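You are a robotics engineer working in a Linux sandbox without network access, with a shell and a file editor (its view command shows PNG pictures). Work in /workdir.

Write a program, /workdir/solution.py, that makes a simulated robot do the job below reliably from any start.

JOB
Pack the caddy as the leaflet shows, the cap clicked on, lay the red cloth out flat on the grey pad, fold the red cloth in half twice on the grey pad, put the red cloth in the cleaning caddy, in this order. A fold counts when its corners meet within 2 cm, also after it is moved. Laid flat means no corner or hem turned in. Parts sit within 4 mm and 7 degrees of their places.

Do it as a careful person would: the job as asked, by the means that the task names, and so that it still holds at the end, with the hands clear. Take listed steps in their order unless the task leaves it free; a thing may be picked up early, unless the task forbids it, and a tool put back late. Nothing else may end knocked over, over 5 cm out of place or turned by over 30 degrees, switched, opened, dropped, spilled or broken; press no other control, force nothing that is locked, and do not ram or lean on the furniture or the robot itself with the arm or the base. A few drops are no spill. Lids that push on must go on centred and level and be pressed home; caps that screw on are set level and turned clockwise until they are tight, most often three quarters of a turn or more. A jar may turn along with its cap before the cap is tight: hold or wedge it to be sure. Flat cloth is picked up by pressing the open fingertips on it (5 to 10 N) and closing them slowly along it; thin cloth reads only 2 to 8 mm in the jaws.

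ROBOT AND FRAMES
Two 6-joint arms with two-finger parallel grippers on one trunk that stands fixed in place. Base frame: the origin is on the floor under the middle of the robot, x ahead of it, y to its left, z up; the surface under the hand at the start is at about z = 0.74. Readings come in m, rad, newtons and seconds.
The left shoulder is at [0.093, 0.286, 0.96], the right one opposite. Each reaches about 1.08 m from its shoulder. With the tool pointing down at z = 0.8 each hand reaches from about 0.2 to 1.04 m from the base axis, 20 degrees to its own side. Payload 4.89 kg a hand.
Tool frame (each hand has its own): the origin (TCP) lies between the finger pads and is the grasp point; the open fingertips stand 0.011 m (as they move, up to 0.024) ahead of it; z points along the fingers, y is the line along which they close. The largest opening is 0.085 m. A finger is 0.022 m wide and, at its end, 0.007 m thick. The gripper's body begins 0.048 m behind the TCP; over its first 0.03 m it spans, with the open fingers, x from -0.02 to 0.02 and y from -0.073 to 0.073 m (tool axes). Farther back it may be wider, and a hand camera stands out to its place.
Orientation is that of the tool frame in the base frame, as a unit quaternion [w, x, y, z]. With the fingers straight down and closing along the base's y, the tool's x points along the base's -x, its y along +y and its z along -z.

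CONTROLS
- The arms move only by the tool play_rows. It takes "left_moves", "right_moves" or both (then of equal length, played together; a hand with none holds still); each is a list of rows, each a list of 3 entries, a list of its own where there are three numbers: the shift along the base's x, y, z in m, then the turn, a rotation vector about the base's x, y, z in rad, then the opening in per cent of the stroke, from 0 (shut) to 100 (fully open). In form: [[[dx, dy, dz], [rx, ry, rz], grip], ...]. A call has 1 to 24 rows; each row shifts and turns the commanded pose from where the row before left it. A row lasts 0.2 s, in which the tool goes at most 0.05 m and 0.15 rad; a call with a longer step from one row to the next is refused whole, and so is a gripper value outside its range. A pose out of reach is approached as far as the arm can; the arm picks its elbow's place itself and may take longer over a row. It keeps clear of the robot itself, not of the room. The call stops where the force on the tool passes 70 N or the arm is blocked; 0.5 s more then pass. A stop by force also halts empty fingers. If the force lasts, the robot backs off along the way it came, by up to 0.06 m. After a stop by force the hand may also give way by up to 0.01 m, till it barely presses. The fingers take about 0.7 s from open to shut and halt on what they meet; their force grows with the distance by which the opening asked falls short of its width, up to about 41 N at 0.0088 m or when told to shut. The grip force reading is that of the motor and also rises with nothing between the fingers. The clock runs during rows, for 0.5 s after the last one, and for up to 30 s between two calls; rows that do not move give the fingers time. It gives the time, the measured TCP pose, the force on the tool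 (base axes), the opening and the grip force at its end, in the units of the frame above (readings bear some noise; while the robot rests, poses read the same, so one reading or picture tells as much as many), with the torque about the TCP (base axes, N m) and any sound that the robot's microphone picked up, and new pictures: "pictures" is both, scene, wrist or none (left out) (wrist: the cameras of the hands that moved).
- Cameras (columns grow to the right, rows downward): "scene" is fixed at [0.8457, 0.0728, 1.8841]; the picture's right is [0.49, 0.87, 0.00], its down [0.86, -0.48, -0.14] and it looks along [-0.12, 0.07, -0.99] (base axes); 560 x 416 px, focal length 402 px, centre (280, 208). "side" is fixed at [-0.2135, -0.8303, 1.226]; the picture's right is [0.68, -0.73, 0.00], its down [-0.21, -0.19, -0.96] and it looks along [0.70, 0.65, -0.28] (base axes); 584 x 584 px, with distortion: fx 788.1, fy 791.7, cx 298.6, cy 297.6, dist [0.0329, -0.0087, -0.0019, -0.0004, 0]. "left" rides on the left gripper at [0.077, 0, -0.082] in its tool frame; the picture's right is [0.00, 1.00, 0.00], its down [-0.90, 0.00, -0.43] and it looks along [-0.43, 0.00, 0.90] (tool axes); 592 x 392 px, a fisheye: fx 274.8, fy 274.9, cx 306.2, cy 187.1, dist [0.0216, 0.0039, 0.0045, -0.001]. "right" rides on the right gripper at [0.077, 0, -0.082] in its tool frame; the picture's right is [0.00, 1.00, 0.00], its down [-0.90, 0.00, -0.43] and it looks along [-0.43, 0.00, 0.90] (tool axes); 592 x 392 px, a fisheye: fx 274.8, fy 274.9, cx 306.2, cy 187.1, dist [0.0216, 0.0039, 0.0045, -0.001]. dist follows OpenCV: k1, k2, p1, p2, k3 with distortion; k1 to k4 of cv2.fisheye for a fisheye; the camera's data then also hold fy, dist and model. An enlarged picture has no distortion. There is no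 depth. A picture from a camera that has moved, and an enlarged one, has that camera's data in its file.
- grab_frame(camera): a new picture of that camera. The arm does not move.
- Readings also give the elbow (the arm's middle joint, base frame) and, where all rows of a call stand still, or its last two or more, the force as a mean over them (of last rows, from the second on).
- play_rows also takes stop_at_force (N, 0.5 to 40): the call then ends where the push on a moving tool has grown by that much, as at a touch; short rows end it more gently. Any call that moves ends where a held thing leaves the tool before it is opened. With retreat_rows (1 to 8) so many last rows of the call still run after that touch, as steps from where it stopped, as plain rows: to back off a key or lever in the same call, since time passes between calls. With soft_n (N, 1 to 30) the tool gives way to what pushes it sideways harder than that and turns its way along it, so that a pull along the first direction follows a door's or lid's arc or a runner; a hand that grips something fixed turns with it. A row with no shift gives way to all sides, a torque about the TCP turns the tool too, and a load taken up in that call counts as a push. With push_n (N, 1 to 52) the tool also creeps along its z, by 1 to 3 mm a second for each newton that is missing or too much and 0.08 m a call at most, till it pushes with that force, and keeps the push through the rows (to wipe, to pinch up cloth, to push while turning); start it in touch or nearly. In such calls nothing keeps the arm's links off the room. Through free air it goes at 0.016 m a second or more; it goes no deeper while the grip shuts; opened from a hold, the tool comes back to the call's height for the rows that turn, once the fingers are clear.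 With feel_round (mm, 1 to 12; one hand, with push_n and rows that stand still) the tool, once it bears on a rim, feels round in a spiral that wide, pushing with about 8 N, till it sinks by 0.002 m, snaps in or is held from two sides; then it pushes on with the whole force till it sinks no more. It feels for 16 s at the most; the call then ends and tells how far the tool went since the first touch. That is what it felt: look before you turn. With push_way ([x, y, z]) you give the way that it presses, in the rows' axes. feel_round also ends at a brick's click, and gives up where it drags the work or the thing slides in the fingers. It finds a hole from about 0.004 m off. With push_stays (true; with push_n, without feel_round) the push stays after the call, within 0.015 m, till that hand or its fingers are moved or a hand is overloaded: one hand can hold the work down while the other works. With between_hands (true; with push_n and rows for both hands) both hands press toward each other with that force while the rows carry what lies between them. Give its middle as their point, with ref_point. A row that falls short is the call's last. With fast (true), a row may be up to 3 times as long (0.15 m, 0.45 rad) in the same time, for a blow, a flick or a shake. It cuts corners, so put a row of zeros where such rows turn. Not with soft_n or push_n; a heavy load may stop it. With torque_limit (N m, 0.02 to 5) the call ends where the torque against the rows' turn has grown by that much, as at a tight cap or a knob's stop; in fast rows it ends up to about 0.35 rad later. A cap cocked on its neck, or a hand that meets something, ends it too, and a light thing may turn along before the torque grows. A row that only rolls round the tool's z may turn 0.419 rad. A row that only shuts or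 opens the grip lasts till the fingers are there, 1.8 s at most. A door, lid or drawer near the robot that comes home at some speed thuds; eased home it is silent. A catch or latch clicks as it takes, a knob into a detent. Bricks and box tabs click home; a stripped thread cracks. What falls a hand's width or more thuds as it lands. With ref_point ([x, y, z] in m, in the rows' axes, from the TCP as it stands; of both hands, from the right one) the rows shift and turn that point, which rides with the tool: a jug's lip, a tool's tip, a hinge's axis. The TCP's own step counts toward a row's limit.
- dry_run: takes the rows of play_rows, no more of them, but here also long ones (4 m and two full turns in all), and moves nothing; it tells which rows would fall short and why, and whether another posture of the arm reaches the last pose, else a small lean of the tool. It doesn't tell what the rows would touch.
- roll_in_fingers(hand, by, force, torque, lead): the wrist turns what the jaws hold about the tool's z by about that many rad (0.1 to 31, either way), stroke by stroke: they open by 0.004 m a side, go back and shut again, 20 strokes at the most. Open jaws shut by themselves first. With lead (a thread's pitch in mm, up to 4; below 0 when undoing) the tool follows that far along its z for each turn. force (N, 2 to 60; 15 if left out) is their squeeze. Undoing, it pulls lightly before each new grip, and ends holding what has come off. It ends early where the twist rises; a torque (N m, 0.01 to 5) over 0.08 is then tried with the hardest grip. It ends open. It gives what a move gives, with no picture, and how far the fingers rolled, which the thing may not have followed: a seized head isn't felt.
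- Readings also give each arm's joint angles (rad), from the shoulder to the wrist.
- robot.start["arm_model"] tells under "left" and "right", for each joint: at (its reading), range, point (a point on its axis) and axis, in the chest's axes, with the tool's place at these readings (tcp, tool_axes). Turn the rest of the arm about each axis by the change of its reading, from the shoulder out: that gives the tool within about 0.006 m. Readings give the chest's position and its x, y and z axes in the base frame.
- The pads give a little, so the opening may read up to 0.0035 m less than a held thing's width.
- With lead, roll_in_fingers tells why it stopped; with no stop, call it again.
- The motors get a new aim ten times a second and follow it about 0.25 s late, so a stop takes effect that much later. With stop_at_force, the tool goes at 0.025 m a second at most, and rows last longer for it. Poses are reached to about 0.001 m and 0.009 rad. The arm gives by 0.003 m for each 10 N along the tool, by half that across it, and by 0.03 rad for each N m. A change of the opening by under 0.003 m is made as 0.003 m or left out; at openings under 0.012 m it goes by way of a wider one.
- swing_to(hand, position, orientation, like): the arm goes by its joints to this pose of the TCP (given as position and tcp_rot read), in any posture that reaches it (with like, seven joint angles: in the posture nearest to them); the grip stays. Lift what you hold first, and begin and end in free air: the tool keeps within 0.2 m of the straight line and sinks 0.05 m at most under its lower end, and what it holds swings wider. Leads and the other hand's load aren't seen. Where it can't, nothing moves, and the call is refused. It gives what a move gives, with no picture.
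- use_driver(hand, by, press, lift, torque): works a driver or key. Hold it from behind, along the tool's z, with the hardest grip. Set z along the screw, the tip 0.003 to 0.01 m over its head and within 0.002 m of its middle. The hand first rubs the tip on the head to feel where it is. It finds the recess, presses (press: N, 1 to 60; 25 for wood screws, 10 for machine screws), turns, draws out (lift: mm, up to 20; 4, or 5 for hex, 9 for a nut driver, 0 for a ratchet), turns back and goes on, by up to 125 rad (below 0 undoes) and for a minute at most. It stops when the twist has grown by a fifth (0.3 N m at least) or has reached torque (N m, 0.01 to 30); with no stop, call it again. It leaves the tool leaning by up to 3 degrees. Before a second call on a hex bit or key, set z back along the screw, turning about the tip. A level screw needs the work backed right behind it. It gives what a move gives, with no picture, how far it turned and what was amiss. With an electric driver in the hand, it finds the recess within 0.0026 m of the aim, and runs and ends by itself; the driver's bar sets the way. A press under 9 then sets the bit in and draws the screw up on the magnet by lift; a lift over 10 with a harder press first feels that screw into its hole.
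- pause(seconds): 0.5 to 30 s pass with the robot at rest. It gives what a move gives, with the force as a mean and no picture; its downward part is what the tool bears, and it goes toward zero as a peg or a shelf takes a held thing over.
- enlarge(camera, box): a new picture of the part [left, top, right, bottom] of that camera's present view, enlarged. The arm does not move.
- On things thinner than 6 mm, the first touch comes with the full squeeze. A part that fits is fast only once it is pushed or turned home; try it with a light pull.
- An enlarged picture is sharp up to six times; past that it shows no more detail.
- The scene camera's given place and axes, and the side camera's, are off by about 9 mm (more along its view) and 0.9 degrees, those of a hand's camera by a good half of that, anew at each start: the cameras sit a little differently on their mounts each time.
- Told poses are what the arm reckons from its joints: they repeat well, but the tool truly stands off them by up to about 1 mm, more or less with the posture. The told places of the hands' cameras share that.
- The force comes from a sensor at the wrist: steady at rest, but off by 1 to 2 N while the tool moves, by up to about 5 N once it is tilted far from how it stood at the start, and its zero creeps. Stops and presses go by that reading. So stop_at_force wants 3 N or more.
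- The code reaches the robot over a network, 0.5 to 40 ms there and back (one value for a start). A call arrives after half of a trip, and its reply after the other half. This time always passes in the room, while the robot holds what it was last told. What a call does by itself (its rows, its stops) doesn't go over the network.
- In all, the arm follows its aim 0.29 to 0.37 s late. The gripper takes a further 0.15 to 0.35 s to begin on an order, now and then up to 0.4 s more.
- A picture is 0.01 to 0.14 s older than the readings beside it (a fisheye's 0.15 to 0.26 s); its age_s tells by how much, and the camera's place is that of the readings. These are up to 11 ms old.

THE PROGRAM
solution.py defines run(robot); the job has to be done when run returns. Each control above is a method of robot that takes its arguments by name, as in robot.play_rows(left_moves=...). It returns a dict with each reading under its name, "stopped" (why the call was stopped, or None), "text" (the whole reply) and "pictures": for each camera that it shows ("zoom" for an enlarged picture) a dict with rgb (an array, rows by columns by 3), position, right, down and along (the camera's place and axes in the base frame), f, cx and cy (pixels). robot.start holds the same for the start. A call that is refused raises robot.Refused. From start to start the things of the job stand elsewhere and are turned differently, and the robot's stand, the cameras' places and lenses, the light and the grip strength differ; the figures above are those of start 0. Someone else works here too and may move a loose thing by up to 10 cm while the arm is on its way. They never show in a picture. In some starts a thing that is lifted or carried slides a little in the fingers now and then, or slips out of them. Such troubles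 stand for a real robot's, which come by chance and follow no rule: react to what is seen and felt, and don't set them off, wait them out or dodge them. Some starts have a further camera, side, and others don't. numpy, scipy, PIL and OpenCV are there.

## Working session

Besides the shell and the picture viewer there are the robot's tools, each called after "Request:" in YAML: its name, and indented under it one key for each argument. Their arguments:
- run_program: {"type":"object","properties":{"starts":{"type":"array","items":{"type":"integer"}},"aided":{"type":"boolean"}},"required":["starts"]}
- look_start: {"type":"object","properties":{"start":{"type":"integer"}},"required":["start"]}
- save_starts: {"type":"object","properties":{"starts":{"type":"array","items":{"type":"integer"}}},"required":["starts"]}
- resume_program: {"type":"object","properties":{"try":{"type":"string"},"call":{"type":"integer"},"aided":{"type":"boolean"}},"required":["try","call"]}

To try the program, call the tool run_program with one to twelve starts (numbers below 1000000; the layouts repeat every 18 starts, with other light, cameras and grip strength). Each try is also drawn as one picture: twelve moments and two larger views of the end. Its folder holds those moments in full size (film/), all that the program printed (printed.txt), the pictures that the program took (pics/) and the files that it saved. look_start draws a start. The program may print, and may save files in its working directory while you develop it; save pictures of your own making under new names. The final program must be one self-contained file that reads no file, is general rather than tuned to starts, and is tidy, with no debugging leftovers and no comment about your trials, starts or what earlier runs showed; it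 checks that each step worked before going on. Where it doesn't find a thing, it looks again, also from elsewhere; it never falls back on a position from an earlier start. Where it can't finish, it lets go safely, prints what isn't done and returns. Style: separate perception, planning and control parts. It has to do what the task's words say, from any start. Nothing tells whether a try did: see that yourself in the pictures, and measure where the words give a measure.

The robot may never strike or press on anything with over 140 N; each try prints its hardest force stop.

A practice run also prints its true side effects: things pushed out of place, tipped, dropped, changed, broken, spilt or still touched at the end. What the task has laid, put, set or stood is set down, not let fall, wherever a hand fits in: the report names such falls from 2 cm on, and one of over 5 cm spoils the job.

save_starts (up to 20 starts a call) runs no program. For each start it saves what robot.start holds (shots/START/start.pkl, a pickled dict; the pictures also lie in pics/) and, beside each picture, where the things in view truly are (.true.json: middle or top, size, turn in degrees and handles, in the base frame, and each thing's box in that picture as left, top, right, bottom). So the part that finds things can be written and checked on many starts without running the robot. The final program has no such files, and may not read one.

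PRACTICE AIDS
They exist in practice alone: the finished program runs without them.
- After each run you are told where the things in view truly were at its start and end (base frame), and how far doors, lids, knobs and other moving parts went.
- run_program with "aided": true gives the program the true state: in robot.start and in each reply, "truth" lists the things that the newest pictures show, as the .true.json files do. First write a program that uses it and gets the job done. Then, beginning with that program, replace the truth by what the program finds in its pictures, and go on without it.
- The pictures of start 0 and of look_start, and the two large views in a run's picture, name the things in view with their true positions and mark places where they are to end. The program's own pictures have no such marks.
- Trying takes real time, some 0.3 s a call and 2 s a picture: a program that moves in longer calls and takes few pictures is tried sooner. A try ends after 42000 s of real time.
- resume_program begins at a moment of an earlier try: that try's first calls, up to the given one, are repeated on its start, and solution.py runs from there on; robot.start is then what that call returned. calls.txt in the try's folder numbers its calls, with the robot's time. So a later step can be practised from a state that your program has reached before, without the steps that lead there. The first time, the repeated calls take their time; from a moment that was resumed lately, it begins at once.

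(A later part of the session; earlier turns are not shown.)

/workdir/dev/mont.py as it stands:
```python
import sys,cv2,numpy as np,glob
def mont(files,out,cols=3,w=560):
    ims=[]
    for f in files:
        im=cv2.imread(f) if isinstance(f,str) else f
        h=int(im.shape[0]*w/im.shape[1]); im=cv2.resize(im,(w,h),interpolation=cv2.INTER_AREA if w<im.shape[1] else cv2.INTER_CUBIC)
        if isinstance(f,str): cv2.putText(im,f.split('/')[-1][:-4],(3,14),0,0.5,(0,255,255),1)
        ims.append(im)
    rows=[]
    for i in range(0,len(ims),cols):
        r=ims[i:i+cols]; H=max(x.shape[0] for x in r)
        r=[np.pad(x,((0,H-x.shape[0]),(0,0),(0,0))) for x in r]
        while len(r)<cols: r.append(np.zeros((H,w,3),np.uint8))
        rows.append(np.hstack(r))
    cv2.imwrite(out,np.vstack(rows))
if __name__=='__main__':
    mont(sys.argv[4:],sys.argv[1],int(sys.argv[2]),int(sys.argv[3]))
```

```bash
cd /workdir/runs; for n in 0 1 2 3 5 6; do echo "=== $n"; grep -E "^(SHEET|FOLD|STOWED|TROUBLE|CHECKPOINT (brush|flat|cap)|GIVING)|QUAD|extent|PLAN" 031_start$n/log.txt | cut -c1-200 | sed -e 's/\[\[.*\]\] hems/ hems/' ; done
```

```text
=== 0
CHECKPOINT cap t 184.2 pics 34 real 465
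CHECKPOINT brush t 316.0 pics 55 real 821
SHEET 1  area 0.204 true 0.21  hems ['132/92'] t320 real 832
  QUAD [[793, 121], [859, 315], [766, 376], [697, 163]] len [205. 111. 223. 105.] blunt [ 9. 37.  9. 53.] dents [33. 34. 39. 40.] bulge 13
  PLAN cost 5.0 way [-1.  0. -0.]  l [0.765 0.261 0.742] yaw 4.43 lean 0.36 draw 6 -> [0.631 0.096 0.746] swing -0.02 lean 0.36 r [0.754 0.219 0.742] yaw -5.00 lean 0.45 draw 6 -> [0.619 0.053 0.746] 
  extent False
SHEET 3  area 0.368 true 0.39  hems ['92/69', '80/63', '111/54', '75/48'] t386 real 1373
  QUAD [[861, 41], [829, 171], [591, 110], [611, -34]] len [134. 246. 146. 261.] blunt [12. 11.  6. 34.] dents [12. 13. 22. 22.] bulge 13
  PLAN cost 2.4 way [-1.  0. -0.]  l [0.817 0.082 0.746] yaw 4.04 lean 0.00 draw -18 -> [0.63  0.11  0.746] swing 1.84 lean 0.00 r [0.629 0.091 0.746] yaw -2.41 lean 0.09 draw 16 -> [ 0.672 -0.074  0.
  extent False
SHEET 5  area 0.547 true 0.56  hems ['278/254', '232/226', '78/26'] t443 real 1765
  QUAD [[678, -181], [832, 65], [597, 247], [597, -43]] len [290. 298. 290. 160.] blunt [24.  2. 50. 42.] dents [15. 23. 41. 40.] bulge 6
  PLAN cost 0.0 way [-1.  0. -0.] FLIP l [0.795 0.053 0.746] yaw 0.89 lean 0.00 draw -2 -> [0.648 0.133 0.746] swing 0.59 lean 0.00 r [ 0.673 -0.114  0.746] yaw 0.66 lean 0.00 draw 7 -> [ 0.639 -0.074
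  extent 0.113
SHEET 7  area 0.665 true 0.73  hems ['289/278', '289/201', '217/172', '182/171'] t505 real 2171
  QUAD [[776, -139], [814, 154], [597, 175], [597, -115]] len [296. 218. 290. 181.] blunt [ 1. 12.  2.  0.] dents [8. 9. 1. 1.] bulge 2
SHEET 8  area 1.000 true 0.98  hems ['299/287', '294/285', '291/271', '298/271'] t535 real 2322
  QUAD [[927, -132], [925, 163], [627, 156], [630, -136]] len [295. 298. 292. 296.] blunt [ 0. 10.  1.  3.] dents [7. 8. 1. 2.] bulge 2
  PLAN cost 0.0 way [-1.  0. -0.]  l [0.891 0.13  0.746] yaw -0.10 lean 0.00 draw -2 -> [0.653 0.136 0.746] swing 1.55 lean 0.00 r [0.658 0.127 0.746] yaw 0.03 lean 0.00 draw -0 -> [ 0.65  -0.097  0.7
  extent 0.121
SHEET 10  area 0.723 true 0.77  hems ['302/288', '293/280', '218/213', '210/190'] t590 real 2772
  QUAD [[809, -130], [813, 164], [597, 168], [597, -126]] len [294. 216. 294. 212.] blunt [4. 1. 1. 1.] dents [3. 1. 0. 3.] bulge 2
SHEET 11  area 1.008 true 0.98  hems ['300/286', '301/282', '295/277', '290/273'] t618 real 2928
  QUAD [[926, -133], [926, 159], [628, 164], [628, -134]] len [292. 298. 298. 298.] blunt [ 3.  1. 10.  1.] dents [3. 7. 7. 2.] bulge 2
  PLAN cost 0.0 way [-1.  0. -0.]  l [0.898 0.131 0.746] yaw 3.16 lean 0.00 draw -1 -> [0.65  0.137 0.746] swing 1.59 lean 0.00 r [0.663 0.132 0.746] yaw 0.10 lean 0.00 draw -2 -> [ 0.652 -0.098  0.74
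  extent 0.119
SHEET 13  area 0.724 true 0.77  hems ['295/276', '294/276', '215/198', '213/196'] t677 real 3399
  QUAD [[812, -129], [809, 166], [597, 163], [597, -131]] len [296. 212. 294. 215.] blunt [1. 4. 0. 1.] dents [2. 3. 0. 1.] bulge 1
SHEET 14  area 1.013 true 0.98  hems ['301/288', '287/279', '285/279', '293/276'] t706 real 3563
  QUAD [[927, -134], [925, 161], [628, 163], [627, -136]] len [295. 297. 298. 299.] blunt [ 1.  2.  3. 10.] dents [2. 2. 6. 7.] bulge 2
  PLAN cost 0.0 way [-1.  0. -0.]  l [0.659 0.129 0.746] yaw 4.67 lean 0.00 draw 1 -> [0.649 0.135 0.746] swing 0.00 lean 0.00 r [ 0.658 -0.093  0.746] yaw -1.57 lean 0.00 draw 0 -> [ 0.648 -0.087  0.
  extent 0.122
SHEET 16  area 0.725 true 0.78  hems ['296/276', '294/275', '214/195', '213/193'] t765 real 4053
  QUAD [[811, -129], [811, 167], [597, 167], [597, -127]] len [296. 214. 294. 214.] blunt [1. 3. 0. 1.] dents [2. 2. 1. 1.] bulge 2
SHEET 17  area 1.015 true 0.98  hems ['300/286', '288/279', '296/279', '303/278'] t793 real 4220
  QUAD [[927, -135], [926, 161], [628, 163], [628, -135]] len [296. 297. 299. 299.] blunt [ 1.  2.  3. 10.] dents [1. 2. 6. 7.] bulge 2
  PLAN cost 0.0 way [-1.  0. -0.]  l [0.896 0.133 0.746] yaw 3.14 lean 0.00 draw -0 -> [0.65  0.137 0.746] swing 1.57 lean 0.00 r [0.66  0.133 0.746] yaw 0.02 lean 0.00 draw -0 -> [ 0.65  -0.098  0.74
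  extent 0.112
SHEET 19  area 0.729 true 0.79  hems ['302/277', '294/277', '214/196', '203/193'] t852 real 4678
  QUAD [[811, -128], [812, 169], [597, 166], [597, -128]] len [297. 215. 294. 214.] blunt [10.  3.  0.  1.] dents [7. 1. 1. 6.] bulge 1
SHEET 20  area 1.018 true 0.98  hems ['298/287', '289/281', '304/278', '295/275'] t882 real 4844
  QUAD [[926, -136], [927, 164], [630, 162], [627, -134]] len [299. 297. 296. 300.] blunt [9. 2. 3. 1.] dents [6. 2. 2. 6.] bulge 2
  PLAN cost 0.0 way [-1.  0. -0.] FLIP l [0.898 0.133 0.746] yaw 1.57 lean 0.00 draw 0 -> [0.65  0.139 0.746] swing -0.00 lean 0.00 r [ 0.894 -0.105  0.746] yaw -1.74 lean 0.00 draw -4 -> [ 0.646 -0.0
=== 1
CHECKPOINT cap t 207.0 pics 38 real 515
TROUBLE the dusting brush does not go into its place
CHECKPOINT brush t 422.6 pics 69 real 1133
SHEET 1  area 0.245 true 0.25  hems ['233/159', '133/68', '54/41'] t427 real 1144
  QUAD [[770, -14], [837, 227], [748, 256], [660, 97]] len [250.  93. 182. 156.] blunt [34. 28.  4. 35.] dents [20. 21. 30. 30.] bulge 16
  PLAN cost 0.1 way [-1.  0. -0.]  l [0.744 0.162 0.742] yaw 4.13 lean 0.09 draw 13 -> [ 0.644 -0.046  0.746] swing -0.10 lean 0.09 r [0.754 0.056 0.742] yaw -4.02 lean 0.09 draw -12 -> [ 0.643 -0.153
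  extent False
SHEET 3  area 0.819 true 0.81  hems ['294/261', '219/192', '207/184', '141/104'] t483 real 1518
  QUAD [[882, -220], [862, 56], [590, 24], [626, -256]] len [277. 274. 282. 258.] blunt [ 4. 30. 12. 16.] dents [21. 21. 12. 12.] bulge 5
  PLAN cost 0.0 way [-1.  0. -0.]  l [ 0.633 -0.002  0.746] yaw 4.64 lean 0.00 draw 4 -> [ 0.654 -0.021  0.746] swing -0.14 lean 0.00 r [ 0.663 -0.217  0.746] yaw -1.22 lean 0.00 draw 4 -> [ 0.653 -0.
  extent 0.098
SHEET 5  area 0.822 true 0.82  hems ['295/282', '263/255', '225/190', '299/152'] t539 real 1892
  QUAD [[846, -315], [907, -27], [645, 17], [626, -276]] len [295. 266. 294. 223.] blunt [3. 3. 5. 2.] dents [3. 3. 3. 3.] bulge 2
  PLAN cost 0.3 way [-1.  0. -0.]  l [ 0.87  -0.051  0.746] yaw 2.95 lean 0.18 draw 1 -> [ 0.642 -0.014  0.746] swing 1.73 lean 0.00 r [ 0.674 -0.018  0.746] yaw -0.18 lean 0.27 draw 0 -> [ 0.641 -0.2
  extent 0.11
SHEET 7  area 0.615 true 0.67  hems ['294/272', '261/233', '212/198', '89/85'] t602 real 2376
  QUAD [[778, -305], [803, -11], [592, 9], [592, -246]] len [295. 212. 255. 194.] blunt [14.  4.  1.  0.] dents [11.  2.  0. 20.] bulge 7
SHEET 8  area 0.920 true 0.92  hems ['299/285', '293/274', '264/252', '293/209'] t637 real 2584
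  QUAD [[920, -282], [925, 9], [626, 19], [628, -240]] len [291. 299. 259. 295.] blunt [8. 2. 5. 0.] dents [ 7.  3.  3. 17.] bulge 5
  PLAN cost 0.2 way [-1.  0. -0.] FLIP l [ 0.895 -0.021  0.746] yaw -1.57 lean 0.27 draw -1 -> [ 0.648 -0.015  0.746] swing 0.03 lean 0.00 r [ 0.885 -0.248  0.746] yaw -1.73 lean 0.00 draw -3 -> [ 0.6
  extent 0.12
SHEET 10  area 0.688 true 0.72  hems ['299/285', '292/274', '204/195', '198/174'] t696 real 3077
  QUAD [[794, -268], [796, 29], [592, 21], [591, -272]] len [297. 205. 293. 203.] blunt [6. 3. 1. 2.] dents [5. 2. 1. 4.] bulge 1
SHEET 11  area 1.009 true 1.0  hems ['302/289', '299/282', '297/276', '292/275'] t725 real 3228
  QUAD [[926, -282], [925, 13], [627, 8], [628, -289]] len [295. 298. 297. 298.] blunt [6. 0. 2. 3.] dents [4. 1. 4. 3.] bulge 2
CHECKPOINT flat t 724.6 pics 93 real 3228
  PLAN cost 0.0 way [ 1. -0.  0.]  l [ 0.776 -0.007  0.746] yaw 1.57 lean 0.00 draw 0 -> [0.8   0.007 0.75 ] swing -0.00 lean 0.00 r [ 0.777 -0.268  0.746] yaw -1.57 lean 0.00 draw 0 -> [ 0.799 -0.255
SHEET 12  area 0.508 true 0.51  hems ['302/284', '304/283', '149/131', '144/123'] t780 real 3651
  QUAD [[812, -271], [813, 23], [664, 26], [663, -274]] len [294. 150. 300. 149.] blunt [1. 1. 4. 6.] dents [3. 3. 6. 5.] bulge 4
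FOLD 1 None pairs 01 12 12 296 23 5 30 295 02 300 13 291
  PLAN cost 1.6 way [ 1. -0.  0.]  l [ 0.688 -0.124  0.746] yaw -0.00 lean 0.56 draw -0 -> [ 0.8   -0.074  0.75 ] swing -1.57 lean 0.14 r [ 0.801 -0.124  0.746] yaw 3.14 lean 0.14 draw 0 -> [ 0.799 -0
SHEET 13  area 0.255 true 0.26  hems ['150/132', '148/129', '150/126', '146/126'] t846 real 4321
  QUAD [[814, -200], [848, -59], [703, -27], [666, -174]] len [145. 148. 152. 150.] blunt [1. 1. 2. 5.] dents [2. 2. 3. 3.] bulge 3
FOLD 2 None pairs 01 16 12 18 23 5 30 7 02 2 13 21
  PLAN cost 0.0 way [ 0. -1.  0.]  r [ 0.799 -0.122  0.746] yaw 1.33 lean 0.08 draw 21 -> [ 0.738 -0.476  0.753] swing -1.33 lean 0.00
SHEET 14  area 0.260 true 0.26  hems ['134/118', '140/110', '148/52', '76/32'] t894 real 4823
  QUAD [[812, -492], [813, -342], [652, -348], [667, -497]] len [150. 161. 149. 145.] blunt [ 3. 12.  4.  3.] dents [10.  9.  2.  4.] bulge 3
STOWED pairs 01 13 12 20 23 33 30 11 02 23 13 21
=== 2
CHECKPOINT cap t 182.4 pics 35 real 458
CHECKPOINT brush t 321.9 pics 56 real 859
SHEET 1  area 0.216 true 0.23  hems ['141/72'] t326 real 871
  QUAD [[784, 139], [834, 381], [764, 422], [688, 239]] len [247.  81. 198. 138.] blunt [28.  3.  5. 36.] dents [14.  8. 30. 30.] bulge 14
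  PLAN cost 2.5 way [-1. -0. -0.] FLIP l [0.783 0.37  0.742] yaw -0.04 lean 0.00 draw -21 -> [0.654 0.048 0.746] swing 0.08 lean 0.00 r [0.756 0.213 0.742] yaw 0.18 lean 0.18 draw 20 -> [ 0.64  -0.111
  extent False
SHEET 3  area 0.268 true 0.28  hems ['207/63'] t379 real 1409
  QUAD [[713, -130], [761, 54], [631, 134], [617, -156]] len [190. 152. 291. 100.] blunt [39.  1. 13. 12.] dents [37. 16. 12. 37.] bulge 11
  PLAN cost 2.4 way [-1. -0. -0.]  l [0.666 0.085 0.746] yaw 0.58 lean 0.00 draw -17 -> [0.672 0.068 0.746] swing -0.08 lean 0.00 r [ 0.636 -0.117  0.746] yaw 0.66 lean 0.00 draw 16 -> [ 0.625 -0.131 
  extent False
SHEET 5  area 0.419 true 0.43  hems ['218/167', '71/45'] t429 real 1804
  QUAD [[825, -28], [663, 149], [617, 18], [589, -201]] len [240. 139. 220. 293.] blunt [ 6. 13.  8. 19.] dents [7. 9. 8. 8.] bulge 8
  PLAN cost 0.0 way [-1. -0. -0.] FLIP l [0.673 0.097 0.746] yaw -1.01 lean 0.00 draw 4 -> [0.633 0.088 0.746] swing -0.76 lean 0.00 r [ 0.78  -0.022  0.746] yaw 2.29 lean 0.00 draw 1 -> [ 0.629 -0.07
  extent False
SHEET 7  area 0.424 true 0.43  hems ['166/135', '155/116', '123/101', '136/68'] t486 real 2288
  QUAD [[849, -103], [812, 9], [605, 149], [633, -104]] len [118. 249. 254. 216.] blunt [ 8.  6. 21.  2.] dents [ 6. 20. 10.  8.] bulge 40
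  PLAN cost 2.4 way [-1. -0. -0.] FLIP l [0.638 0.092 0.746] yaw 0.29 lean 0.00 draw -18 -> [0.638 0.087 0.746] swing -0.77 lean 0.00 r [ 0.806 -0.07   0.746] yaw 1.11 lean 0.00 draw 20 -> [ 0.645 -0.
  extent False
SHEET 9  area 0.381 true 0.4  hems ['289/236', '153/135'] t533 real 2721
  QUAD [[748, -119], [830, 115], [602, 133], [641, -182]] len [248. 229. 318. 124.] blunt [17. 90. 19.  5.] dents [68. 67. 27. 16.] bulge 23
  PLAN cost 1.5 way [-1. -0. -0.]  l [0.763 0.014 0.746] yaw -0.37 lean 0.36 draw 0 -> [0.623 0.07  0.746] swing 1.96 lean 0.45 r [0.678 0.047 0.746] yaw -0.34 lean 0.36 draw -1 -> [ 0.625 -0.021  0.7
  extent False
SHEET 11  area 0.416 true 0.43  hems ['178/147', '88/25'] t595 real 3305
  QUAD [[808, -108], [809, 50], [590, 141], [617, -124]] len [158. 237. 266. 192.] blunt [38.  9. 24. 11.] dents [64. 14. 23. 33.] bulge 14
  PLAN cost 1.6 way [0. 0. 0.]  l [ 0.749 -0.088  0.746] yaw 3.67 lean 0.00 draw 0 -> [ 0.749 -0.088  0.746] swing 0.00 lean 0.00
SHEET 12  area 0.246 true 0.26  hems ['85/29'] t633 real 3616
  QUAD [[822, 113], [727, 286], [594, 144], [724, 29]] len [198. 195. 174. 129.] blunt [ 7. 20. 89.  3.] dents [15. 63. 63. 10.] bulge 7
  PLAN cost 2.4 way [-1. -0. -0.]  l [0.729 0.236 0.746] yaw 1.22 lean 0.00 draw -8 -> [0.652 0.056 0.746] swing 0.02 lean 0.00 r [0.728 0.06  0.746] yaw 1.63 lean 0.00 draw -1 -> [ 0.654 -0.12   0.74
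  extent False
SHEET 14  area 0.579 true 0.58  hems ['285/224', '277/180', '161/112', '123/109', '71/35'] t689 real 4272
  QUAD [[805, -153], [826, 126], [594, 99], [645, -146]] len [280. 233. 250. 160.] blunt [ 1. 20. 13.  6.] dents [17. 29. 10.  6.] bulge 24
  PLAN cost 0.0 way [-1. -0. -0.] FLIP l [0.777 0.092 0.746] yaw 1.79 lean 0.00 draw 5 -> [0.641 0.081 0.746] swing 0.01 lean 0.00 r [ 0.781 -0.121  0.746] yaw 1.59 lean 0.00 draw -1 -> [ 0.647 -0.132
  extent 0.113
SHEET 16  area 0.647 true 0.69  hems ['291/284', '287/264', '186/159', '162/144'] t758 real 4850
  QUAD [[794, -164], [782, 121], [592, 117], [592, -175]] len [285. 190. 293. 203.] blunt [10.  4.  1.  1.] dents [ 7.  4.  1. 10.] bulge 2
SHEET 17  area 0.994 true 0.99  hems ['294/272', '294/271', '288/263', '260/245'] t786 real 4996
  QUAD [[923, -180], [925, 109], [628, 119], [626, -178]] len [289. 298. 297. 297.] blunt [10.  3.  3.  5.] dents [ 9.  2.  5. 10.] bulge 2
  PLAN cost 0.0 way [-1. -0. -0.]  l [ 0.657 -0.145  0.746] yaw -0.09 lean 0.00 draw 2 -> [0.641 0.084 0.746] swing -1.55 lean 0.00 r [ 0.851 -0.15   0.746] yaw -0.00 lean 0.09 draw 0 -> [ 0.641 -0.11
=== 3
CHECKPOINT cap t 212.2 pics 36 real 532
CHECKPOINT brush t 333.3 pics 57 real 869
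SHEET 1  area 0.229 true 0.23  hems ['215/124', '125/94'] t337 real 882
  QUAD [[750, 80], [813, 267], [757, 404], [665, 182]] len [198. 148. 240. 133.] blunt [25. 16. 38. 25.] dents [26. 15. 34. 21.] bulge 6
  PLAN cost 0.4 way [-1. -0. -0.]  l [0.733 0.234 0.742] yaw 4.21 lean 0.18 draw 12 -> [0.641 0.053 0.746] swing -0.12 lean 0.18 r [0.744 0.149 0.742] yaw -3.90 lean 0.18 draw -13 -> [ 0.642 -0.033  0
  extent False
SHEET 3  area 0.631 true 0.63  hems ['296/235', '240/208', '234/188'] t395 real 1257
  QUAD [[845, -38], [854, 137], [593, 123], [612, -165]] len [175. 261. 288. 265.] blunt [15. 22.  4. 41.] dents [18. 17. 24. 24.] bulge 12
  PLAN cost 0.0 way [-1. -0. -0.]  l [0.629 0.093 0.746] yaw -1.55 lean 0.00 draw 3 -> [0.654 0.073 0.746] swing -0.16 lean 0.00 r [ 0.669 -0.106  0.746] yaw -0.86 lean 0.00 draw 11 -> [ 0.661 -0.13  
  extent 0.139
SHEET 5  area 0.640 true 0.69  hems ['298/284', '291/283', '200/197', '182/163'] t446 real 1609
  QUAD [[782, -170], [795, 123], [596, 122], [599, -167]] len [293. 199. 289. 184.] blunt [3. 2. 0. 0.] dents [3. 1. 0. 3.] bulge 2
SHEET 6  area 1.002 true 0.98  hems ['300/288', '300/286', '295/273', '291/272'] t477 real 1721
  QUAD [[927, -179], [928, 116], [631, 110], [630, -185]] len [295. 297. 294. 297.] blunt [3. 1. 2. 5.] dents [2. 2. 3. 4.] bulge 2
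CHECKPOINT flat t 476.6 pics 70 real 1721
  PLAN cost 0.1 way [ 0. -1. -0.]  l [ 0.647 -0.037  0.746] yaw 0.02 lean 0.00 draw 0 -> [ 0.65  -0.081  0.75 ] swing -0.02 lean 0.00 r [ 0.91  -0.032  0.746] yaw 0.02 lean 0.09 draw 0 -> [ 0.913 -0.0
SHEET 7  area 0.509 true 0.51  hems ['305/287', '300/284', '150/137', '142/115'] t542 real 2136
  QUAD [[932, -90], [932, 56], [632, 55], [633, -94]] len [146. 300. 149. 299.] blunt [1. 1. 6. 3.] dents [1. 4. 4. 2.] bulge 3
FOLD 1 None pairs 01 8 12 292 23 8 30 294 02 300 13 286
  PLAN cost 0.0 way [1. 0. 0.]  l [0.782 0.03  0.746] yaw -1.57 lean 0.56 draw 0 -> [0.8   0.026 0.75 ] swing 0.00 lean 0.14 r [ 0.782 -0.08   0.746] yaw 1.57 lean 0.14 draw 0 -> [ 0.8   -0.085  0.75 
SHEET 8  area 0.275 true 0.28  hems ['129/105', '154/100', '61/33'] t602 real 2753
  QUAD [[815, -102], [850, 44], [698, 88], [669, -79]] len [150. 158. 169. 149.] blunt [ 2.  1. 22.  4.] dents [ 2. 19. 19.  2.] bulge 3
FOLD 2 its sides measure [150, 158, 169, 149] mm pairs 01 9 12 6 23 35 30 27 02 12 13 34
  PLAN cost 0.0 way [ 0. -1.  0.]  r [ 0.8   -0.021  0.746] yaw 1.34 lean 0.08 draw 21 -> [ 0.742 -0.375  0.754] swing -1.34 lean 0.00
TROUBLE afresh the fingers did not catch the cloth
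SHEET 9  area 0.262 true 0.27  hems ['176/119', '79/65'] t644 real 3157
  QUAD [[817, -92], [843, 48], [681, 79], [676, -91]] len [143. 164. 170. 141.] blunt [ 4.  0. 20.  3.] dents [ 9. 17. 17.  2.] bulge 4
  PLAN cost 0.5 way [-1. -0. -0.]  l [0.811 0.023 0.746] yaw 2.98 lean 0.18 draw 2 -> [0.628 0.071 0.746] swing 1.64 lean 0.18 r [0.719 0.024 0.746] yaw 0.25 lean 0.27 draw -6 -> [ 0.633 -0.021  0.746
  extent False
SHEET 11  area 0.241 true 0.24  hems ['149/117', '176/104', '117/65', '72/55'] t704 real 3893
  QUAD [[736, -54], [738, 100], [597, 95], [598, -63]] len [154. 140. 158. 138.] blunt [ 8.  4. 13. 13.] dents [ 6.  9. 12. 12.] bulge 2
  PLAN cost 0.6 way [-1. -0. -0.] FLIP l [0.708 0.068 0.746] yaw -1.59 lean 0.18 draw -0 -> [0.626 0.068 0.746] swing 0.05 lean 0.18 r [ 0.707 -0.019  0.746] yaw 1.67 lean 0.27 draw -3 -> [ 0.629 -0.0
  extent False
SHEET 13  area 0.209 true 0.21  hems ['65/34'] t767 real 4652
  QUAD [[691, -74], [755, 64], [597, 113], [598, -60]] len [152. 166. 173.  94.] blunt [19. 21. 26. 12.] dents [16. 18. 18. 18.] bulge 12
  PLAN cost 1.2 way [0. 0. 0.]  l [0.715 0.026 0.746] yaw 4.59 lean 0.00 draw 0 -> [0.715 0.026 0.746] swing 0.00 lean 0.00
SHEET 14  area 0.265 true 0.27  hems ['62/49', '55/34'] t807 real 5002
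  QUAD [[846, 94], [795, 302], [695, 258], [737, 4]] len [214. 109. 257. 142.] blunt [ 4. 29. 18. 23.] dents [30. 29. 29. 13.] bulge 14
  PLAN cost 2.4 way [-1. -0. -0.]  l [0.75  0.245 0.742] yaw 0.03 lean 0.00 draw -21 -> [0.652 0.058 0.746] swing -0.03 lean 0.00 r [0.753 0.067 0.742] yaw 0.11 lean 0.00 draw 21 -> [ 0.649 -0.12   0.
=== 5
CHECKPOINT cap t 207.8 pics 37 real 519
CHECKPOINT brush t 343.2 pics 62 real 883
SHEET 1  area 0.231 true 0.24  hems ['190/129'] t348 real 896
  QUAD [[836, 64], [853, 285], [727, 307], [737, 68]] len [222. 127. 238. 100.] blunt [26. 25. 54. 18.] dents [19. 49. 51. 24.] bulge 16
  PLAN cost 0.4 way [-1.  0. -0.]  l [0.778 0.19  0.742] yaw 4.06 lean 0.18 draw 16 -> [0.686 0.01  0.746] swing -0.19 lean 0.18 r [0.785 0.104 0.742] yaw -4.51 lean 0.18 draw -0 -> [ 0.675 -0.076  0.
TROUBLE the fingers did not catch the cloth
SHEET 2  area 0.234 true 0.24  hems ['207/123'] t409 real 1368
  QUAD [[797, 0], [855, 251], [792, 307], [718, 188]] len [258.  84. 140. 203.] blunt [45.  1.  1.  4.] dents [15.  3. 17. 13.] bulge 12
  PLAN cost 2.4 way [-1.  0. -0.] FLIP l [0.807 0.261 0.742] yaw 0.26 lean 0.00 draw -20 -> [0.712 0.003 0.746] swing 0.01 lean 0.00 r [0.783 0.095 0.742] yaw 0.17 lean 0.00 draw 20 -> [ 0.69  -0.163 
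  extent False
SHEET 4  area 0.430 true 0.45  hems ['218/175', '260/113'] t464 real 1855
  QUAD [[809, -197], [847, -76], [705, 131], [647, -250]] len [126. 251. 385. 170.] blunt [54.  3. 24. 23.] dents [48. 10. 19. 48.] bulge 23
  PLAN cost 0.0 way [-1.  0. -0.] FLIP l [0.73  0.037 0.746] yaw -0.89 lean 0.00 draw 3 -> [0.684 0.03  0.746] swing -0.82 lean 0.00 r [ 0.82  -0.065  0.746] yaw 1.77 lean 0.00 draw 12 -> [ 0.671 -0.1
  extent False
SHEET 6  area 0.397 true 0.41  hems ['290/214', '175/116', '145/100'] t516 real 2287
  QUAD [[813, -166], [759, 115], [655, 84], [643, -168]] len [286. 110. 252. 170.] blunt [ 4.  6. 16.  8.] dents [ 9. 13. 25.  9.] bulge 8
  PLAN cost 0.2 way [-1.  0. -0.]  l [ 0.695 -0.03   0.746] yaw 4.44 lean 0.09 draw 1 -> [0.677 0.028 0.746] swing 0.21 lean 0.09 r [ 0.674 -0.134  0.746] yaw 1.49 lean 0.18 draw -3 -> [ 0.678 -0.079 
  extent False
SHEET 8  area 0.398 true 0.41  hems ['142/129', '126/82', '74/60', '74/35'] t574 real 2966
  QUAD [[832, -66], [829, 108], [653, 126], [647, -106]] len [175. 177. 232. 189.] blunt [ 3.  1. 33. 16.] dents [22. 22. 23. 18.] bulge 20
  PLAN cost 1.2 way [-1.  0. -0.]  l [0.679 0.011 0.746] yaw -1.54 lean 0.27 draw 2 -> [0.677 0.008 0.746] swing -0.11 lean 0.27 r [ 0.681 -0.055  0.746] yaw 1.54 lean 0.36 draw 3 -> [ 0.672 -0.058  0
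  extent False
SHEET 10  area 0.326 true 0.34  hems ['68/55', '140/45'] t635 real 3599
  QUAD [[717, -144], [874, 3], [705, 117], [611, -61]] len [214. 203. 201. 134.] blunt [49. 10. 23. 30.] dents [38. 18. 27. 38.] bulge 16
  PLAN cost 2.4 way [-1.  0. -0.] FLIP l [ 0.815 -0.004  0.746] yaw -1.33 lean 0.00 draw -21 -> [ 0.696 -0.007  0.746] swing 1.13 lean 0.00 r [ 0.668 -0.068  0.746] yaw -0.16 lean 0.00 draw 12 -> [ 0.
  extent False
TROUBLE afresh the cloth is not to be seen
TROUBLE afresh the cloth is not to be seen
TROUBLE afresh the cloth is not to be seen
TROUBLE afresh the cloth is not to be seen
GIVING UP the cloth does not come out right
=== 6
TROUBLE the fingers do not hold the mister cap
CHECKPOINT cap t 268.2 pics 47 real 682
CHECKPOINT brush t 394.5 pics 68 real 1007
SHEET 1  area 0.262 true 0.26  hems ['204/152', '116/53'] t399 real 1019
  QUAD [[918, 83], [909, 330], [814, 353], [772, 196]] len [247.  98. 163. 186.] blunt [36. 25.  1. 21.] dents [20. 20. 20. 18.] bulge 10
  PLAN cost 4.3 way [-1.  0. -0.]  l [0.826 0.255 0.742] yaw 4.56 lean 0.00 draw 12 -> [0.687 0.014 0.746] swing -0.48 lean 0.09 r [0.855 0.16  0.742] yaw -4.70 lean 0.63 draw 9 -> [ 0.669 -0.083  0.7
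  extent False
SHEET 3  area 0.588 true 0.59  hems ['189/169', '206/145', '174/120', '143/110'] t452 real 1374
  QUAD [[880, -137], [935, 70], [646, 64], [640, -143]] len [214. 289. 208. 240.] blunt [12. 17. 14.  5.] dents [26. 16. 13. 30.] bulge 20
  PLAN cost 0.4 way [-1.  0. -0.]  l [0.889 0.037 0.746] yaw 3.12 lean 0.00 draw 0 -> [0.676 0.037 0.746] swing 1.57 lean 0.00 r [0.765 0.036 0.746] yaw 0.10 lean 0.36 draw -2 -> [ 0.677 -0.087  0.746
  extent False
SHEET 5  area 0.609 true 0.6  hems ['268/248', '195/144', '195/110', '60/39'] t519 real 1808
  QUAD [[908, -178], [896, 46], [641, 74], [644, -127]] len [224. 256. 201. 269.] blunt [11.  4. 11.  2.] dents [21.  9.  9. 10.] bulge 7
  PLAN cost 0.1 way [-1.  0. -0.]  l [ 0.676 -0.105  0.746] yaw -0.12 lean 0.09 draw 0 -> [0.676 0.043 0.746] swing -1.46 lean 0.00 r [ 0.815 -0.127  0.746] yaw -3.55 lean 0.18 draw 6 -> [ 0.669 -0.09
  extent False
SHEET 7  area 0.473 true 0.5  hems ['151/140', '166/114', '137/100', '114/69'] t579 real 2300
  QUAD [[829, -150], [790, 112], [649, 71], [641, -183]] len [265. 146. 254. 191.] blunt [ 9. 10.  2.  2.] dents [23.  9.  8.  9.] bulge 7
  PLAN cost 0.9 way [-1.  0. -0.]  l [0.759 0.071 0.746] yaw 3.39 lean 0.27 draw 3 -> [0.678 0.015 0.746] swing 1.19 lean 0.27 r [0.685 0.05  0.746] yaw 0.12 lean 0.27 draw 5 -> [ 0.67  -0.061  0.746]
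  extent False
SHEET 9  area 0.521 true 0.53  hems ['174/163', '192/102', '111/50', '96/49'] t638 real 2827
  QUAD [[842, -190], [885, 31], [643, 75], [642, -120]] len [226. 246. 195. 212.] blunt [18. 27.  8.  3.] dents [22. 22.  5. 13.] bulge 6
  PLAN cost 1.2 way [0. 0. 0.]  l [0.668 0.046 0.746] yaw 0.64 lean 0.00 draw 0 -> [0.668 0.046 0.746] swing 0.00 lean 0.00
SHEET 10  area 0.442 true 0.45  hems ['167/125', '100/77'] t673 real 3111
  QUAD [[937, -32], [794, 273], [692, 65], [833, -120]] len [338. 232. 233. 137.] blunt [53. 60. 18. 24.] dents [66. 26. 17. 66.] bulge 10
  PLAN cost 0.4 way [-1.  0. -0.]  l [0.77  0.153 0.746] yaw 4.22 lean 0.18 draw 4 -> [0.68  0.023 0.746] swing 0.29 lean 0.18 r [0.742 0.063 0.746] yaw 1.43 lean 0.18 draw -3 -> [ 0.678 -0.071  0.746
  extent False
SHEET 12  area 0.569 true 0.57  hems ['270/258', '202/189', '101/56'] t734 real 3636
  QUAD [[863, -185], [906, 38], [648, 103], [647, -110]] len [227. 266. 213. 229.] blunt [50.  2. 16.  7.] dents [45. 10.  9. 33.] bulge 22
  PLAN cost 0.1 way [-1.  0. -0.]  l [0.88  0.012 0.746] yaw -0.27 lean 0.09 draw -1 -> [0.695 0.035 0.746] swing 1.79 lean 0.00 r [0.683 0.057 0.746] yaw -0.14 lean 0.18 draw -2 -> [ 0.695 -0.167  0.
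  extent 0.117
SHEET 14  area 0.635 true 0.68  hems ['266/244', '258/241', '201/184', '61/25'] t794 real 4205
  QUAD [[854, -193], [855, 79], [642, 54], [642, -199]] len [272. 215. 253. 212.] blunt [ 8. 17.  0.  1.] dents [12. 12.  0.  6.] bulge 5
SHEET 15  area 0.931 true 0.94  hems ['296/281', '287/274', '260/251', '294/166'] t827 real 4429
  QUAD [[973, -217], [971, 77], [679, 38], [673, -222]] len [295. 295. 261. 300.] blunt [ 9. 10.  1.  6.] dents [7. 9. 6. 6.] bulge 4
  PLAN cost 0.6 way [-1.  0. -0.] FLIP l [0.939 0.036 0.746] yaw -1.46 lean 0.45 draw -2 -> [0.699 0.034 0.746] swing -0.03 lean 0.00 r [ 0.942 -0.189  0.746] yaw -1.74 lean 0.09 draw -4 -> [ 0.695 -0
  extent 0.116
SHEET 17  area 0.672 true 0.72  hems ['298/285', '293/232', '213/186', '187/173'] t884 real 4858
  QUAD [[827, -250], [855, 44], [642, 64], [642, -228]] len [295. 214. 292. 186.] blunt [2. 2. 1. 1.] dents [3. 2. 0. 1.] bulge 2
```

```bash
cd /workdir/runs; for n in 8 9 10 12 13 17; do echo "=== $n"; grep -E "^(SHEET|FOLD|STOWED|TROUBLE|CHECKPOINT (brush|flat)|GIVING)|QUAD|extent 0" 031_start$n/log.txt | sed -e 's/\[\[.*\]\] hems/ hems/' -e 's/QUAD \[\[.*\]\] len/Q/' | awk '/^SHEET/{a=$4; printf "\n%s", $0; next} /^  Q/{ if (a>0.9 || a<0.27 && 0) printf " %s",$0; next} {printf "\n%s", $0}' | cut -c1-220; echo; done
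```

```text
=== 8

TROUBLE the dusting brush does not go into its place
TROUBLE the dusting brush does not go into its place
CHECKPOINT brush t 539.2 pics 79 real 1530
SHEET 1  area 0.242 true 0.25  hems ['228/134', '94/49'] t543 real 1541
SHEET 3  area 0.554 true 0.56  hems ['234/213', '191/152', '86/68'] t600 real 1927
  extent 0.111
SHEET 5  area 0.731 true 0.8  hems ['306/272', '290/231', '233/219', '200/162'] t664 real 2418
SHEET 6  area 0.999 true 0.99  hems ['299/284', '292/274', '294/272', '289/268'] t694 real 2581   Q [295. 297. 293. 297.] blunt [7. 3. 4. 3.] dents [5. 2. 4. 5.] bulge 2
CHECKPOINT flat t 693.6 pics 92 real 2581
SHEET 7  area 0.508 true 0.51  hems ['313/283', '297/281', '146/122', '147/120'] t751 real 3073
FOLD 1 None pairs 01 9 12 292 23 6 30 289 02 293 13 288
SHEET 8  area 0.269 true 0.27  hems ['150/108', '128/98'] t816 real 3687
FOLD 2 its sides measure [149, 155, 167, 147] mm pairs 01 11 12 4 23 30 30 24 02 7 13 34
TROUBLE afresh the fingers did not catch the cloth
SHEET 9  area 0.257 true 0.26  hems ['194/115', '87/44', '147/44'] t860 real 4110
SHEET 11  area 0.249 true 0.25  hems ['271/170', '165/110', '69/31'] t915 real 4658

=== 9

CHECKPOINT brush t 322.9 pics 55 real 853
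SHEET 1  area 0.253 true 0.24  hems ['228/169', '60/36', '145/31'] t327 real 865
SHEET 3  area 0.544 true 0.55  hems ['293/251', '229/167', '109/58', '92/58'] t384 real 1245
  extent 0.111
SHEET 5  area 0.630 true 0.67  hems ['301/290', '295/188', '200/170', '169/163'] t438 real 1588
SHEET 6  area 1.007 true 0.99  hems ['300/289', '299/288', '296/274', '294/273'] t467 real 1713   Q [292. 298. 298. 298.] blunt [2. 1. 0. 6.] dents [1. 1. 4. 4.] bulge 2
CHECKPOINT flat t 467.3 pics 68 real 1713
SHEET 7  area 0.511 true 0.52  hems ['301/289', '299/279', '150/139', '148/120'] t530 real 2084
FOLD 1 None pairs 01 4 12 294 23 5 30 296 02 297 13 293
SHEET 8  area 0.259 true 0.26  hems ['153/148', '150/133', '148/131', '145/119'] t602 real 2816
FOLD 2 None pairs 01 6 12 2 23 11 30 9 02 8 13 10
SHEET 9  area 0.217 true 0.3  hems ['91/26'] t641 real 3167
STOWED pairs 01 108 12 101 23 143 30 23 02 149 13 113
TROUBLE afresh the cloth does not lie inside the tray
SHEET 10  area 0.217 true 0.3  hems ['88/26'] t643 real 3174
SHEET 11  area 0.204 true 0.21  hems ['63/47', '61/38'] t681 real 3499
SHEET 13  area 0.293 true 0.31  hems ['86/62', '109/51'] t737 real 4114
SHEET 15  area 0.675 true 0.68  hems ['230/202', '251/170', '153/137'] t792 real 4656

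=== 10

CHECKPOINT brush t 309.3 pics 57 real 777
SHEET 1  area 0.242 true 0.24  hems ['193/131', '143/53'] t313 real 788
SHEET 3  area 0.622 true 0.63  hems ['178/149', '192/134', '153/119'] t370 real 1183
SHEET 5  area 0.671 true 0.67  hems ['226/204', '172/166', '172/156', '57/41'] t429 real 1571
  extent 0.106
SHEET 7  area 0.682 true 0.73  hems ['297/284', '293/281', '194/191', '205/185'] t499 real 2013
SHEET 8  area 1.013 true 0.99  hems ['302/289', '299/288', '294/274', '293/273'] t531 real 2166   Q [295. 298. 298. 298.] blunt [3. 0. 3. 5.] dents [3. 2. 3. 3.] bulge 2
CHECKPOINT flat t 530.9 pics 73 real 2166
SHEET 9  area 0.509 true 0.53  hems ['300/285', '301/280', '150/137', '146/123'] t592 real 2695
FOLD 1 None pairs 01 297 12 7 23 296 30 2 02 297 13 296
TROUBLE afresh the fingers did not catch both layers
SHEET 10  area 0.206 true 0.22  hems ['147/108', '134/80', '178/78'] t660 real 3348
SHEET 12  area 0.162 true 0.18  hems ['81/28'] t718 real 4029
SHEET 13  area 0.306 true 0.31  hems ['129/105', '103/38'] t762 real 4447
SHEET 15  area 0.176 true 0.22  hems ['82/50'] t814 real 4996

=== 12

CHECKPOINT brush t 350.7 pics 62 real 943
SHEET 1  area 0.195 true 0.21  hems ['130/62'] t355 real 954
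SHEET 3  area 0.201 true 0.22  hems [] t414 real 1524
SHEET 4  area 0.290 true 0.3  hems ['97/75', '113/29'] t455 real 1755
SHEET 6  area 0.430 true 0.45  hems ['286/266', '91/73'] t510 real 2249
SHEET 8  area 0.821 true 0.82  hems ['297/284', '295/272', '239/224', '251/221'] t570 real 2780
  extent 0.122
SHEET 10  area 0.680 true 0.74  hems ['298/278', '292/261', '210/195', '190/171'] t626 real 3236
SHEET 11  area 1.001 true 0.99  hems ['299/285', '296/282', '298/279', '294/273'] t656 real 3395   Q [293. 297. 295. 296.] blunt [2. 5. 2. 1.] dents [5. 4. 2. 2.] bulge 3
CHECKPOINT flat t 656.1 pics 84 real 3395
SHEET 12  area 0.504 true 0.51  hems ['300/282', '294/273', '149/136', '146/119'] t714 real 3845
FOLD 1 None pairs 01 2 12 298 23 3 30 297 02 300 13 295
SHEET 13  area 0.248 true 0.26  hems ['283/192', '149/141', '151/106'] t812 real 4920
FOLD 2 None pairs 01 4 12 9 23 9 30 13 02 11 13 12

=== 13

TROUBLE stopped in row 10 (right hand): the held thing left the tool; the commanded pose is now the measured one
CHECKPOINT brush t 357.2 pics 63 real 956
SHEET 1  area 0.231 true 0.23  hems ['219/155'] t361 real 969
SHEET 3  area 0.587 true 0.59  hems ['217/172', '210/143', '173/80'] t419 real 1389
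SHEET 5  area 0.576 true 0.58  hems ['224/192', '246/190', '151/136', '129/39'] t471 real 1764
  extent 0.101
SHEET 7  area 0.589 true 0.59  hems ['221/192', '189/168', '195/142', '206/115'] t542 real 2281
SHEET 9  area 0.402 true 0.41  hems ['174/94', '168/38', '64/33'] t600 real 2860
SHEET 10  area 0.404 true 0.41  hems ['156/65', '114/56'] t634 real 3158
SHEET 12  area 0.422 true 0.43  hems ['157/96', '129/80', '65/55'] t694 real 3737
SHEET 14  area 0.436 true 0.44  hems ['152/137', '140/90'] t760 real 4374

=== 17

CHECKPOINT brush t 362.1 pics 61 real 931
SHEET 1  area 0.215 true 0.22  hems ['216/148'] t366 real 943
SHEET 3  area 0.665 true 0.67  hems ['248/216', '244/180', '245/125', '114/55'] t432 real 1463
  extent 0.099
SHEET 5  area 0.591 true 0.6  hems ['230/202', '228/185', '155/133', '115/38'] t491 real 1863
TROUBLE stopped in row 4 (right hand): the held thing left the tool; the commanded pose is now the measured one
SHEET 6  area 0.394 true 0.41  hems ['187/136', '82/62'] t547 real 2218
SHEET 7  area 0.290 true 0.3  hems ['96/30'] t589 real 2606
TROUBLE stopped in row 2 (right hand): the held thing left the tool; the commanded pose is now the measured one
SHEET 9  area 0.344 true 0.36  hems ['79/41', '64/32'] t648 real 3169
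SHEET 11  area 0.432 true 0.45  hems ['96/69', '88/51'] t703 real 3716
SHEET 13  area 0.598 true 0.61  hems ['282/250', '255/246'] t753 real 4171
  extent 0.106
SHEET 15  area 0.589 true 0.65  hems ['289/260', '265/259', '186/172', '145/125'] t815 real 4708
SHEET 16  area 0.996 true 0.99  hems ['298/286', '294/273', '273/260', '264/260'] t846 real 4864   Q [292. 298. 296. 295.] blunt [18.  3.  3.  0.] dents [13.  3.  2. 13.] bulge 3
```

```bash
cd /workdir; python3 dev/mont.py v/a.png 4 450 runs/031_start0/sheet{08,10,11,13,14,16,17,20}.png
```

```text
(no output)
```

View /workdir/v/a.png

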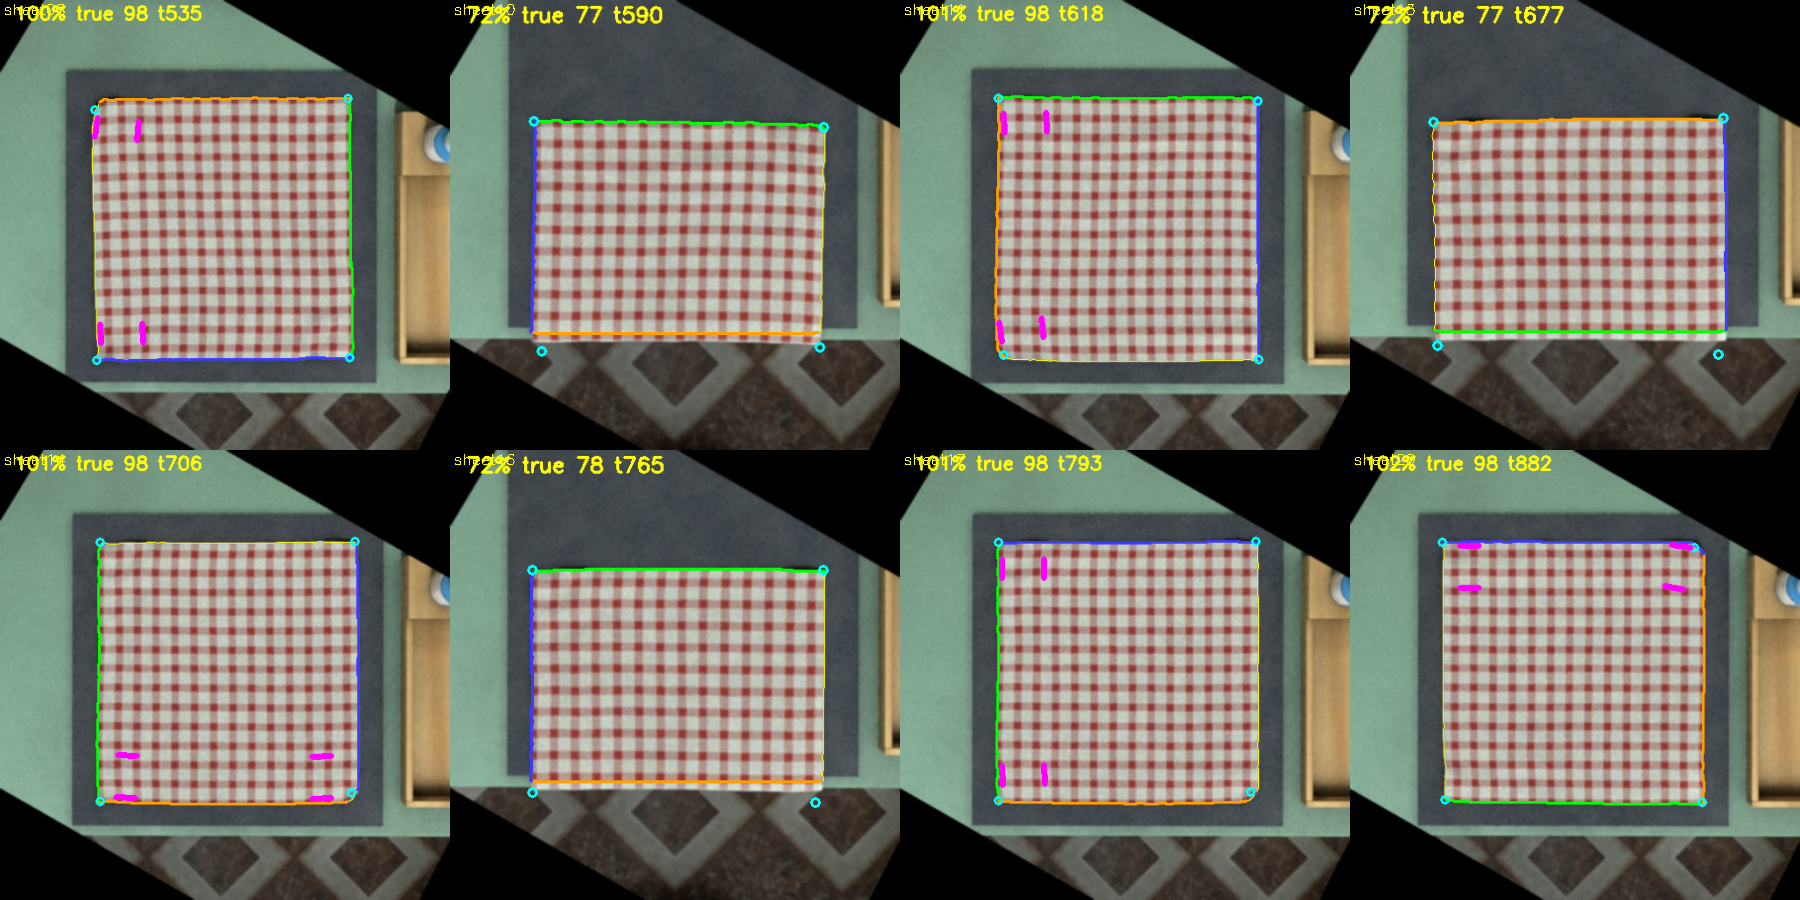

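```bash
cd /workdir/runs; for n in 0 1 2 3 6 8 9 10 12 17; do echo "=== $n"; grep -A1 -E "^SHEET.*area (0\.9[5-9]|1\.)" 031_start$n/log.txt | sed -e 's/hems.*//' -e 's/QUAD.*len/ /' | grep -v '^--' | paste - - | cut -c1-220; done; ls 031_start12/tip* 031_start9/tip*
```

```text
=== 0
SHEET 8  area 1.000 true 0.98 [[927, -131, 745], [914, 158, 756], [628, 156, 750], [631, -133, 745]] 	    [295. 298. 292. 296.] blunt [ 0. 10.  1.  3.] dents [7. 8. 1. 2.] bulge 2
SHEET 11  area 1.008 true 0.98 [[926, 161, 745], [635, 155, 755], [630, -134, 747], [923, -133, 745]] 	    [292. 298. 298. 298.] blunt [ 3.  1. 10.  1.] dents [3. 7. 7. 2.] bulge 2
SHEET 14  area 1.013 true 0.98 [[630, 160, 749], [640, -128, 757], [927, -132, 746], [926, 160, 745]] 	    [295. 297. 298. 299.] blunt [ 1.  2.  3. 10.] dents [2. 2. 6. 7.] bulge 2
SHEET 17  area 1.015 true 0.98 [[631, 161, 745], [641, -127, 757], [927, -133, 746], [926, 161, 745]] 	    [296. 297. 299. 299.] blunt [ 1.  2.  3. 10.] dents [1. 2. 6. 7.] bulge 2
SHEET 20  area 1.018 true 0.98 [[629, -134, 745], [920, -125, 757], [926, 164, 746], [632, 161, 745]] 	    [299. 297. 296. 300.] blunt [9. 2. 3. 1.] dents [6. 2. 2. 6.] bulge 2
=== 1
SHEET 11  area 1.009 true 1.0 [[923, 12, 752], [628, 6, 752], [631, -288, 745], [921, -281, 745]] 	    [295. 298. 297. 298.] blunt [6. 0. 2. 3.] dents [4. 1. 4. 3.] bulge 2
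=== 2
SHEET 17  area 0.994 true 0.99 [[915, -171, 763], [921, 107, 756], [632, 120, 747], [625, -171, 745]] 	    [289. 298. 297. 297.] blunt [10.  3.  3.  5.] dents [ 9.  2.  5. 10.] bulge 2
=== 3
SHEET 6  area 1.002 true 0.98 [[925, 117, 745], [922, -179, 745], [630, -182, 745], [629, 108, 749]] 	    [295. 297. 294. 297.] blunt [3. 1. 2. 5.] dents [2. 2. 3. 4.] bulge 2
=== 6
=== 8
SHEET 6  area 0.999 true 0.99 [[633, 113, 751], [925, 110, 745], [917, -178, 756], [627, -174, 745]] 	    [295. 297. 293. 297.] blunt [7. 3. 4. 3.] dents [5. 2. 4. 5.] bulge 2
=== 9
SHEET 6  area 1.007 true 0.99 [[922, 113, 753], [924, -179, 745], [630, -182, 750], [627, 111, 749]] 	    [292. 298. 298. 298.] blunt [2. 1. 0. 6.] dents [1. 1. 4. 4.] bulge 2
=== 10
SHEET 8  area 1.013 true 0.99 [[926, 165, 746], [924, -130, 745], [630, -128, 753], [630, 165, 745]] 	    [295. 298. 298. 298.] blunt [3. 0. 3. 5.] dents [3. 2. 3. 3.] bulge 2
=== 12
SHEET 11  area 1.001 true 0.99 [[630, -186, 745], [924, -182, 752], [918, 116, 745], [626, 107, 745]] 	    [293. 297. 295. 296.] blunt [2. 5. 2. 1.] dents [5. 4. 2. 2.] bulge 3
=== 17
SHEET 16  area 0.996 true 0.99 [[972, 112, 745], [677, 110, 745], [679, -184, 745], [951, -156, 757]] 	    [292. 298. 296. 295.] blunt [18.  3.  3.  0.] dents [13.  3.  2. 13.] bulge 3
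031_start12/tip11_001_side_up.png
031_start12/tip11_002_side_comb.png
031_start12/tip11_003_side_down.png
031_start12/tip12_004_r_open.png
031_start12/tip12_005_side_up.png
031_start12/tip12_006_side_comb.png
031_start12/tip12_007_side_down.png
031_start9/tip06_001_side_up.png
031_start9/tip06_002_side_comb.png
031_start9/tip06_003_side_down.png
031_start9/tip07_004_l_open.png
031_start9/tip07_005_side_up.png
031_start9/tip07_006_side_comb.png
031_start9/tip07_007_side_down.png
031_start9/tip08_008_side_ferry.png
031_start9/tip08_009_side_down.png
031_start9/tip09_010_side_stowed.png
```

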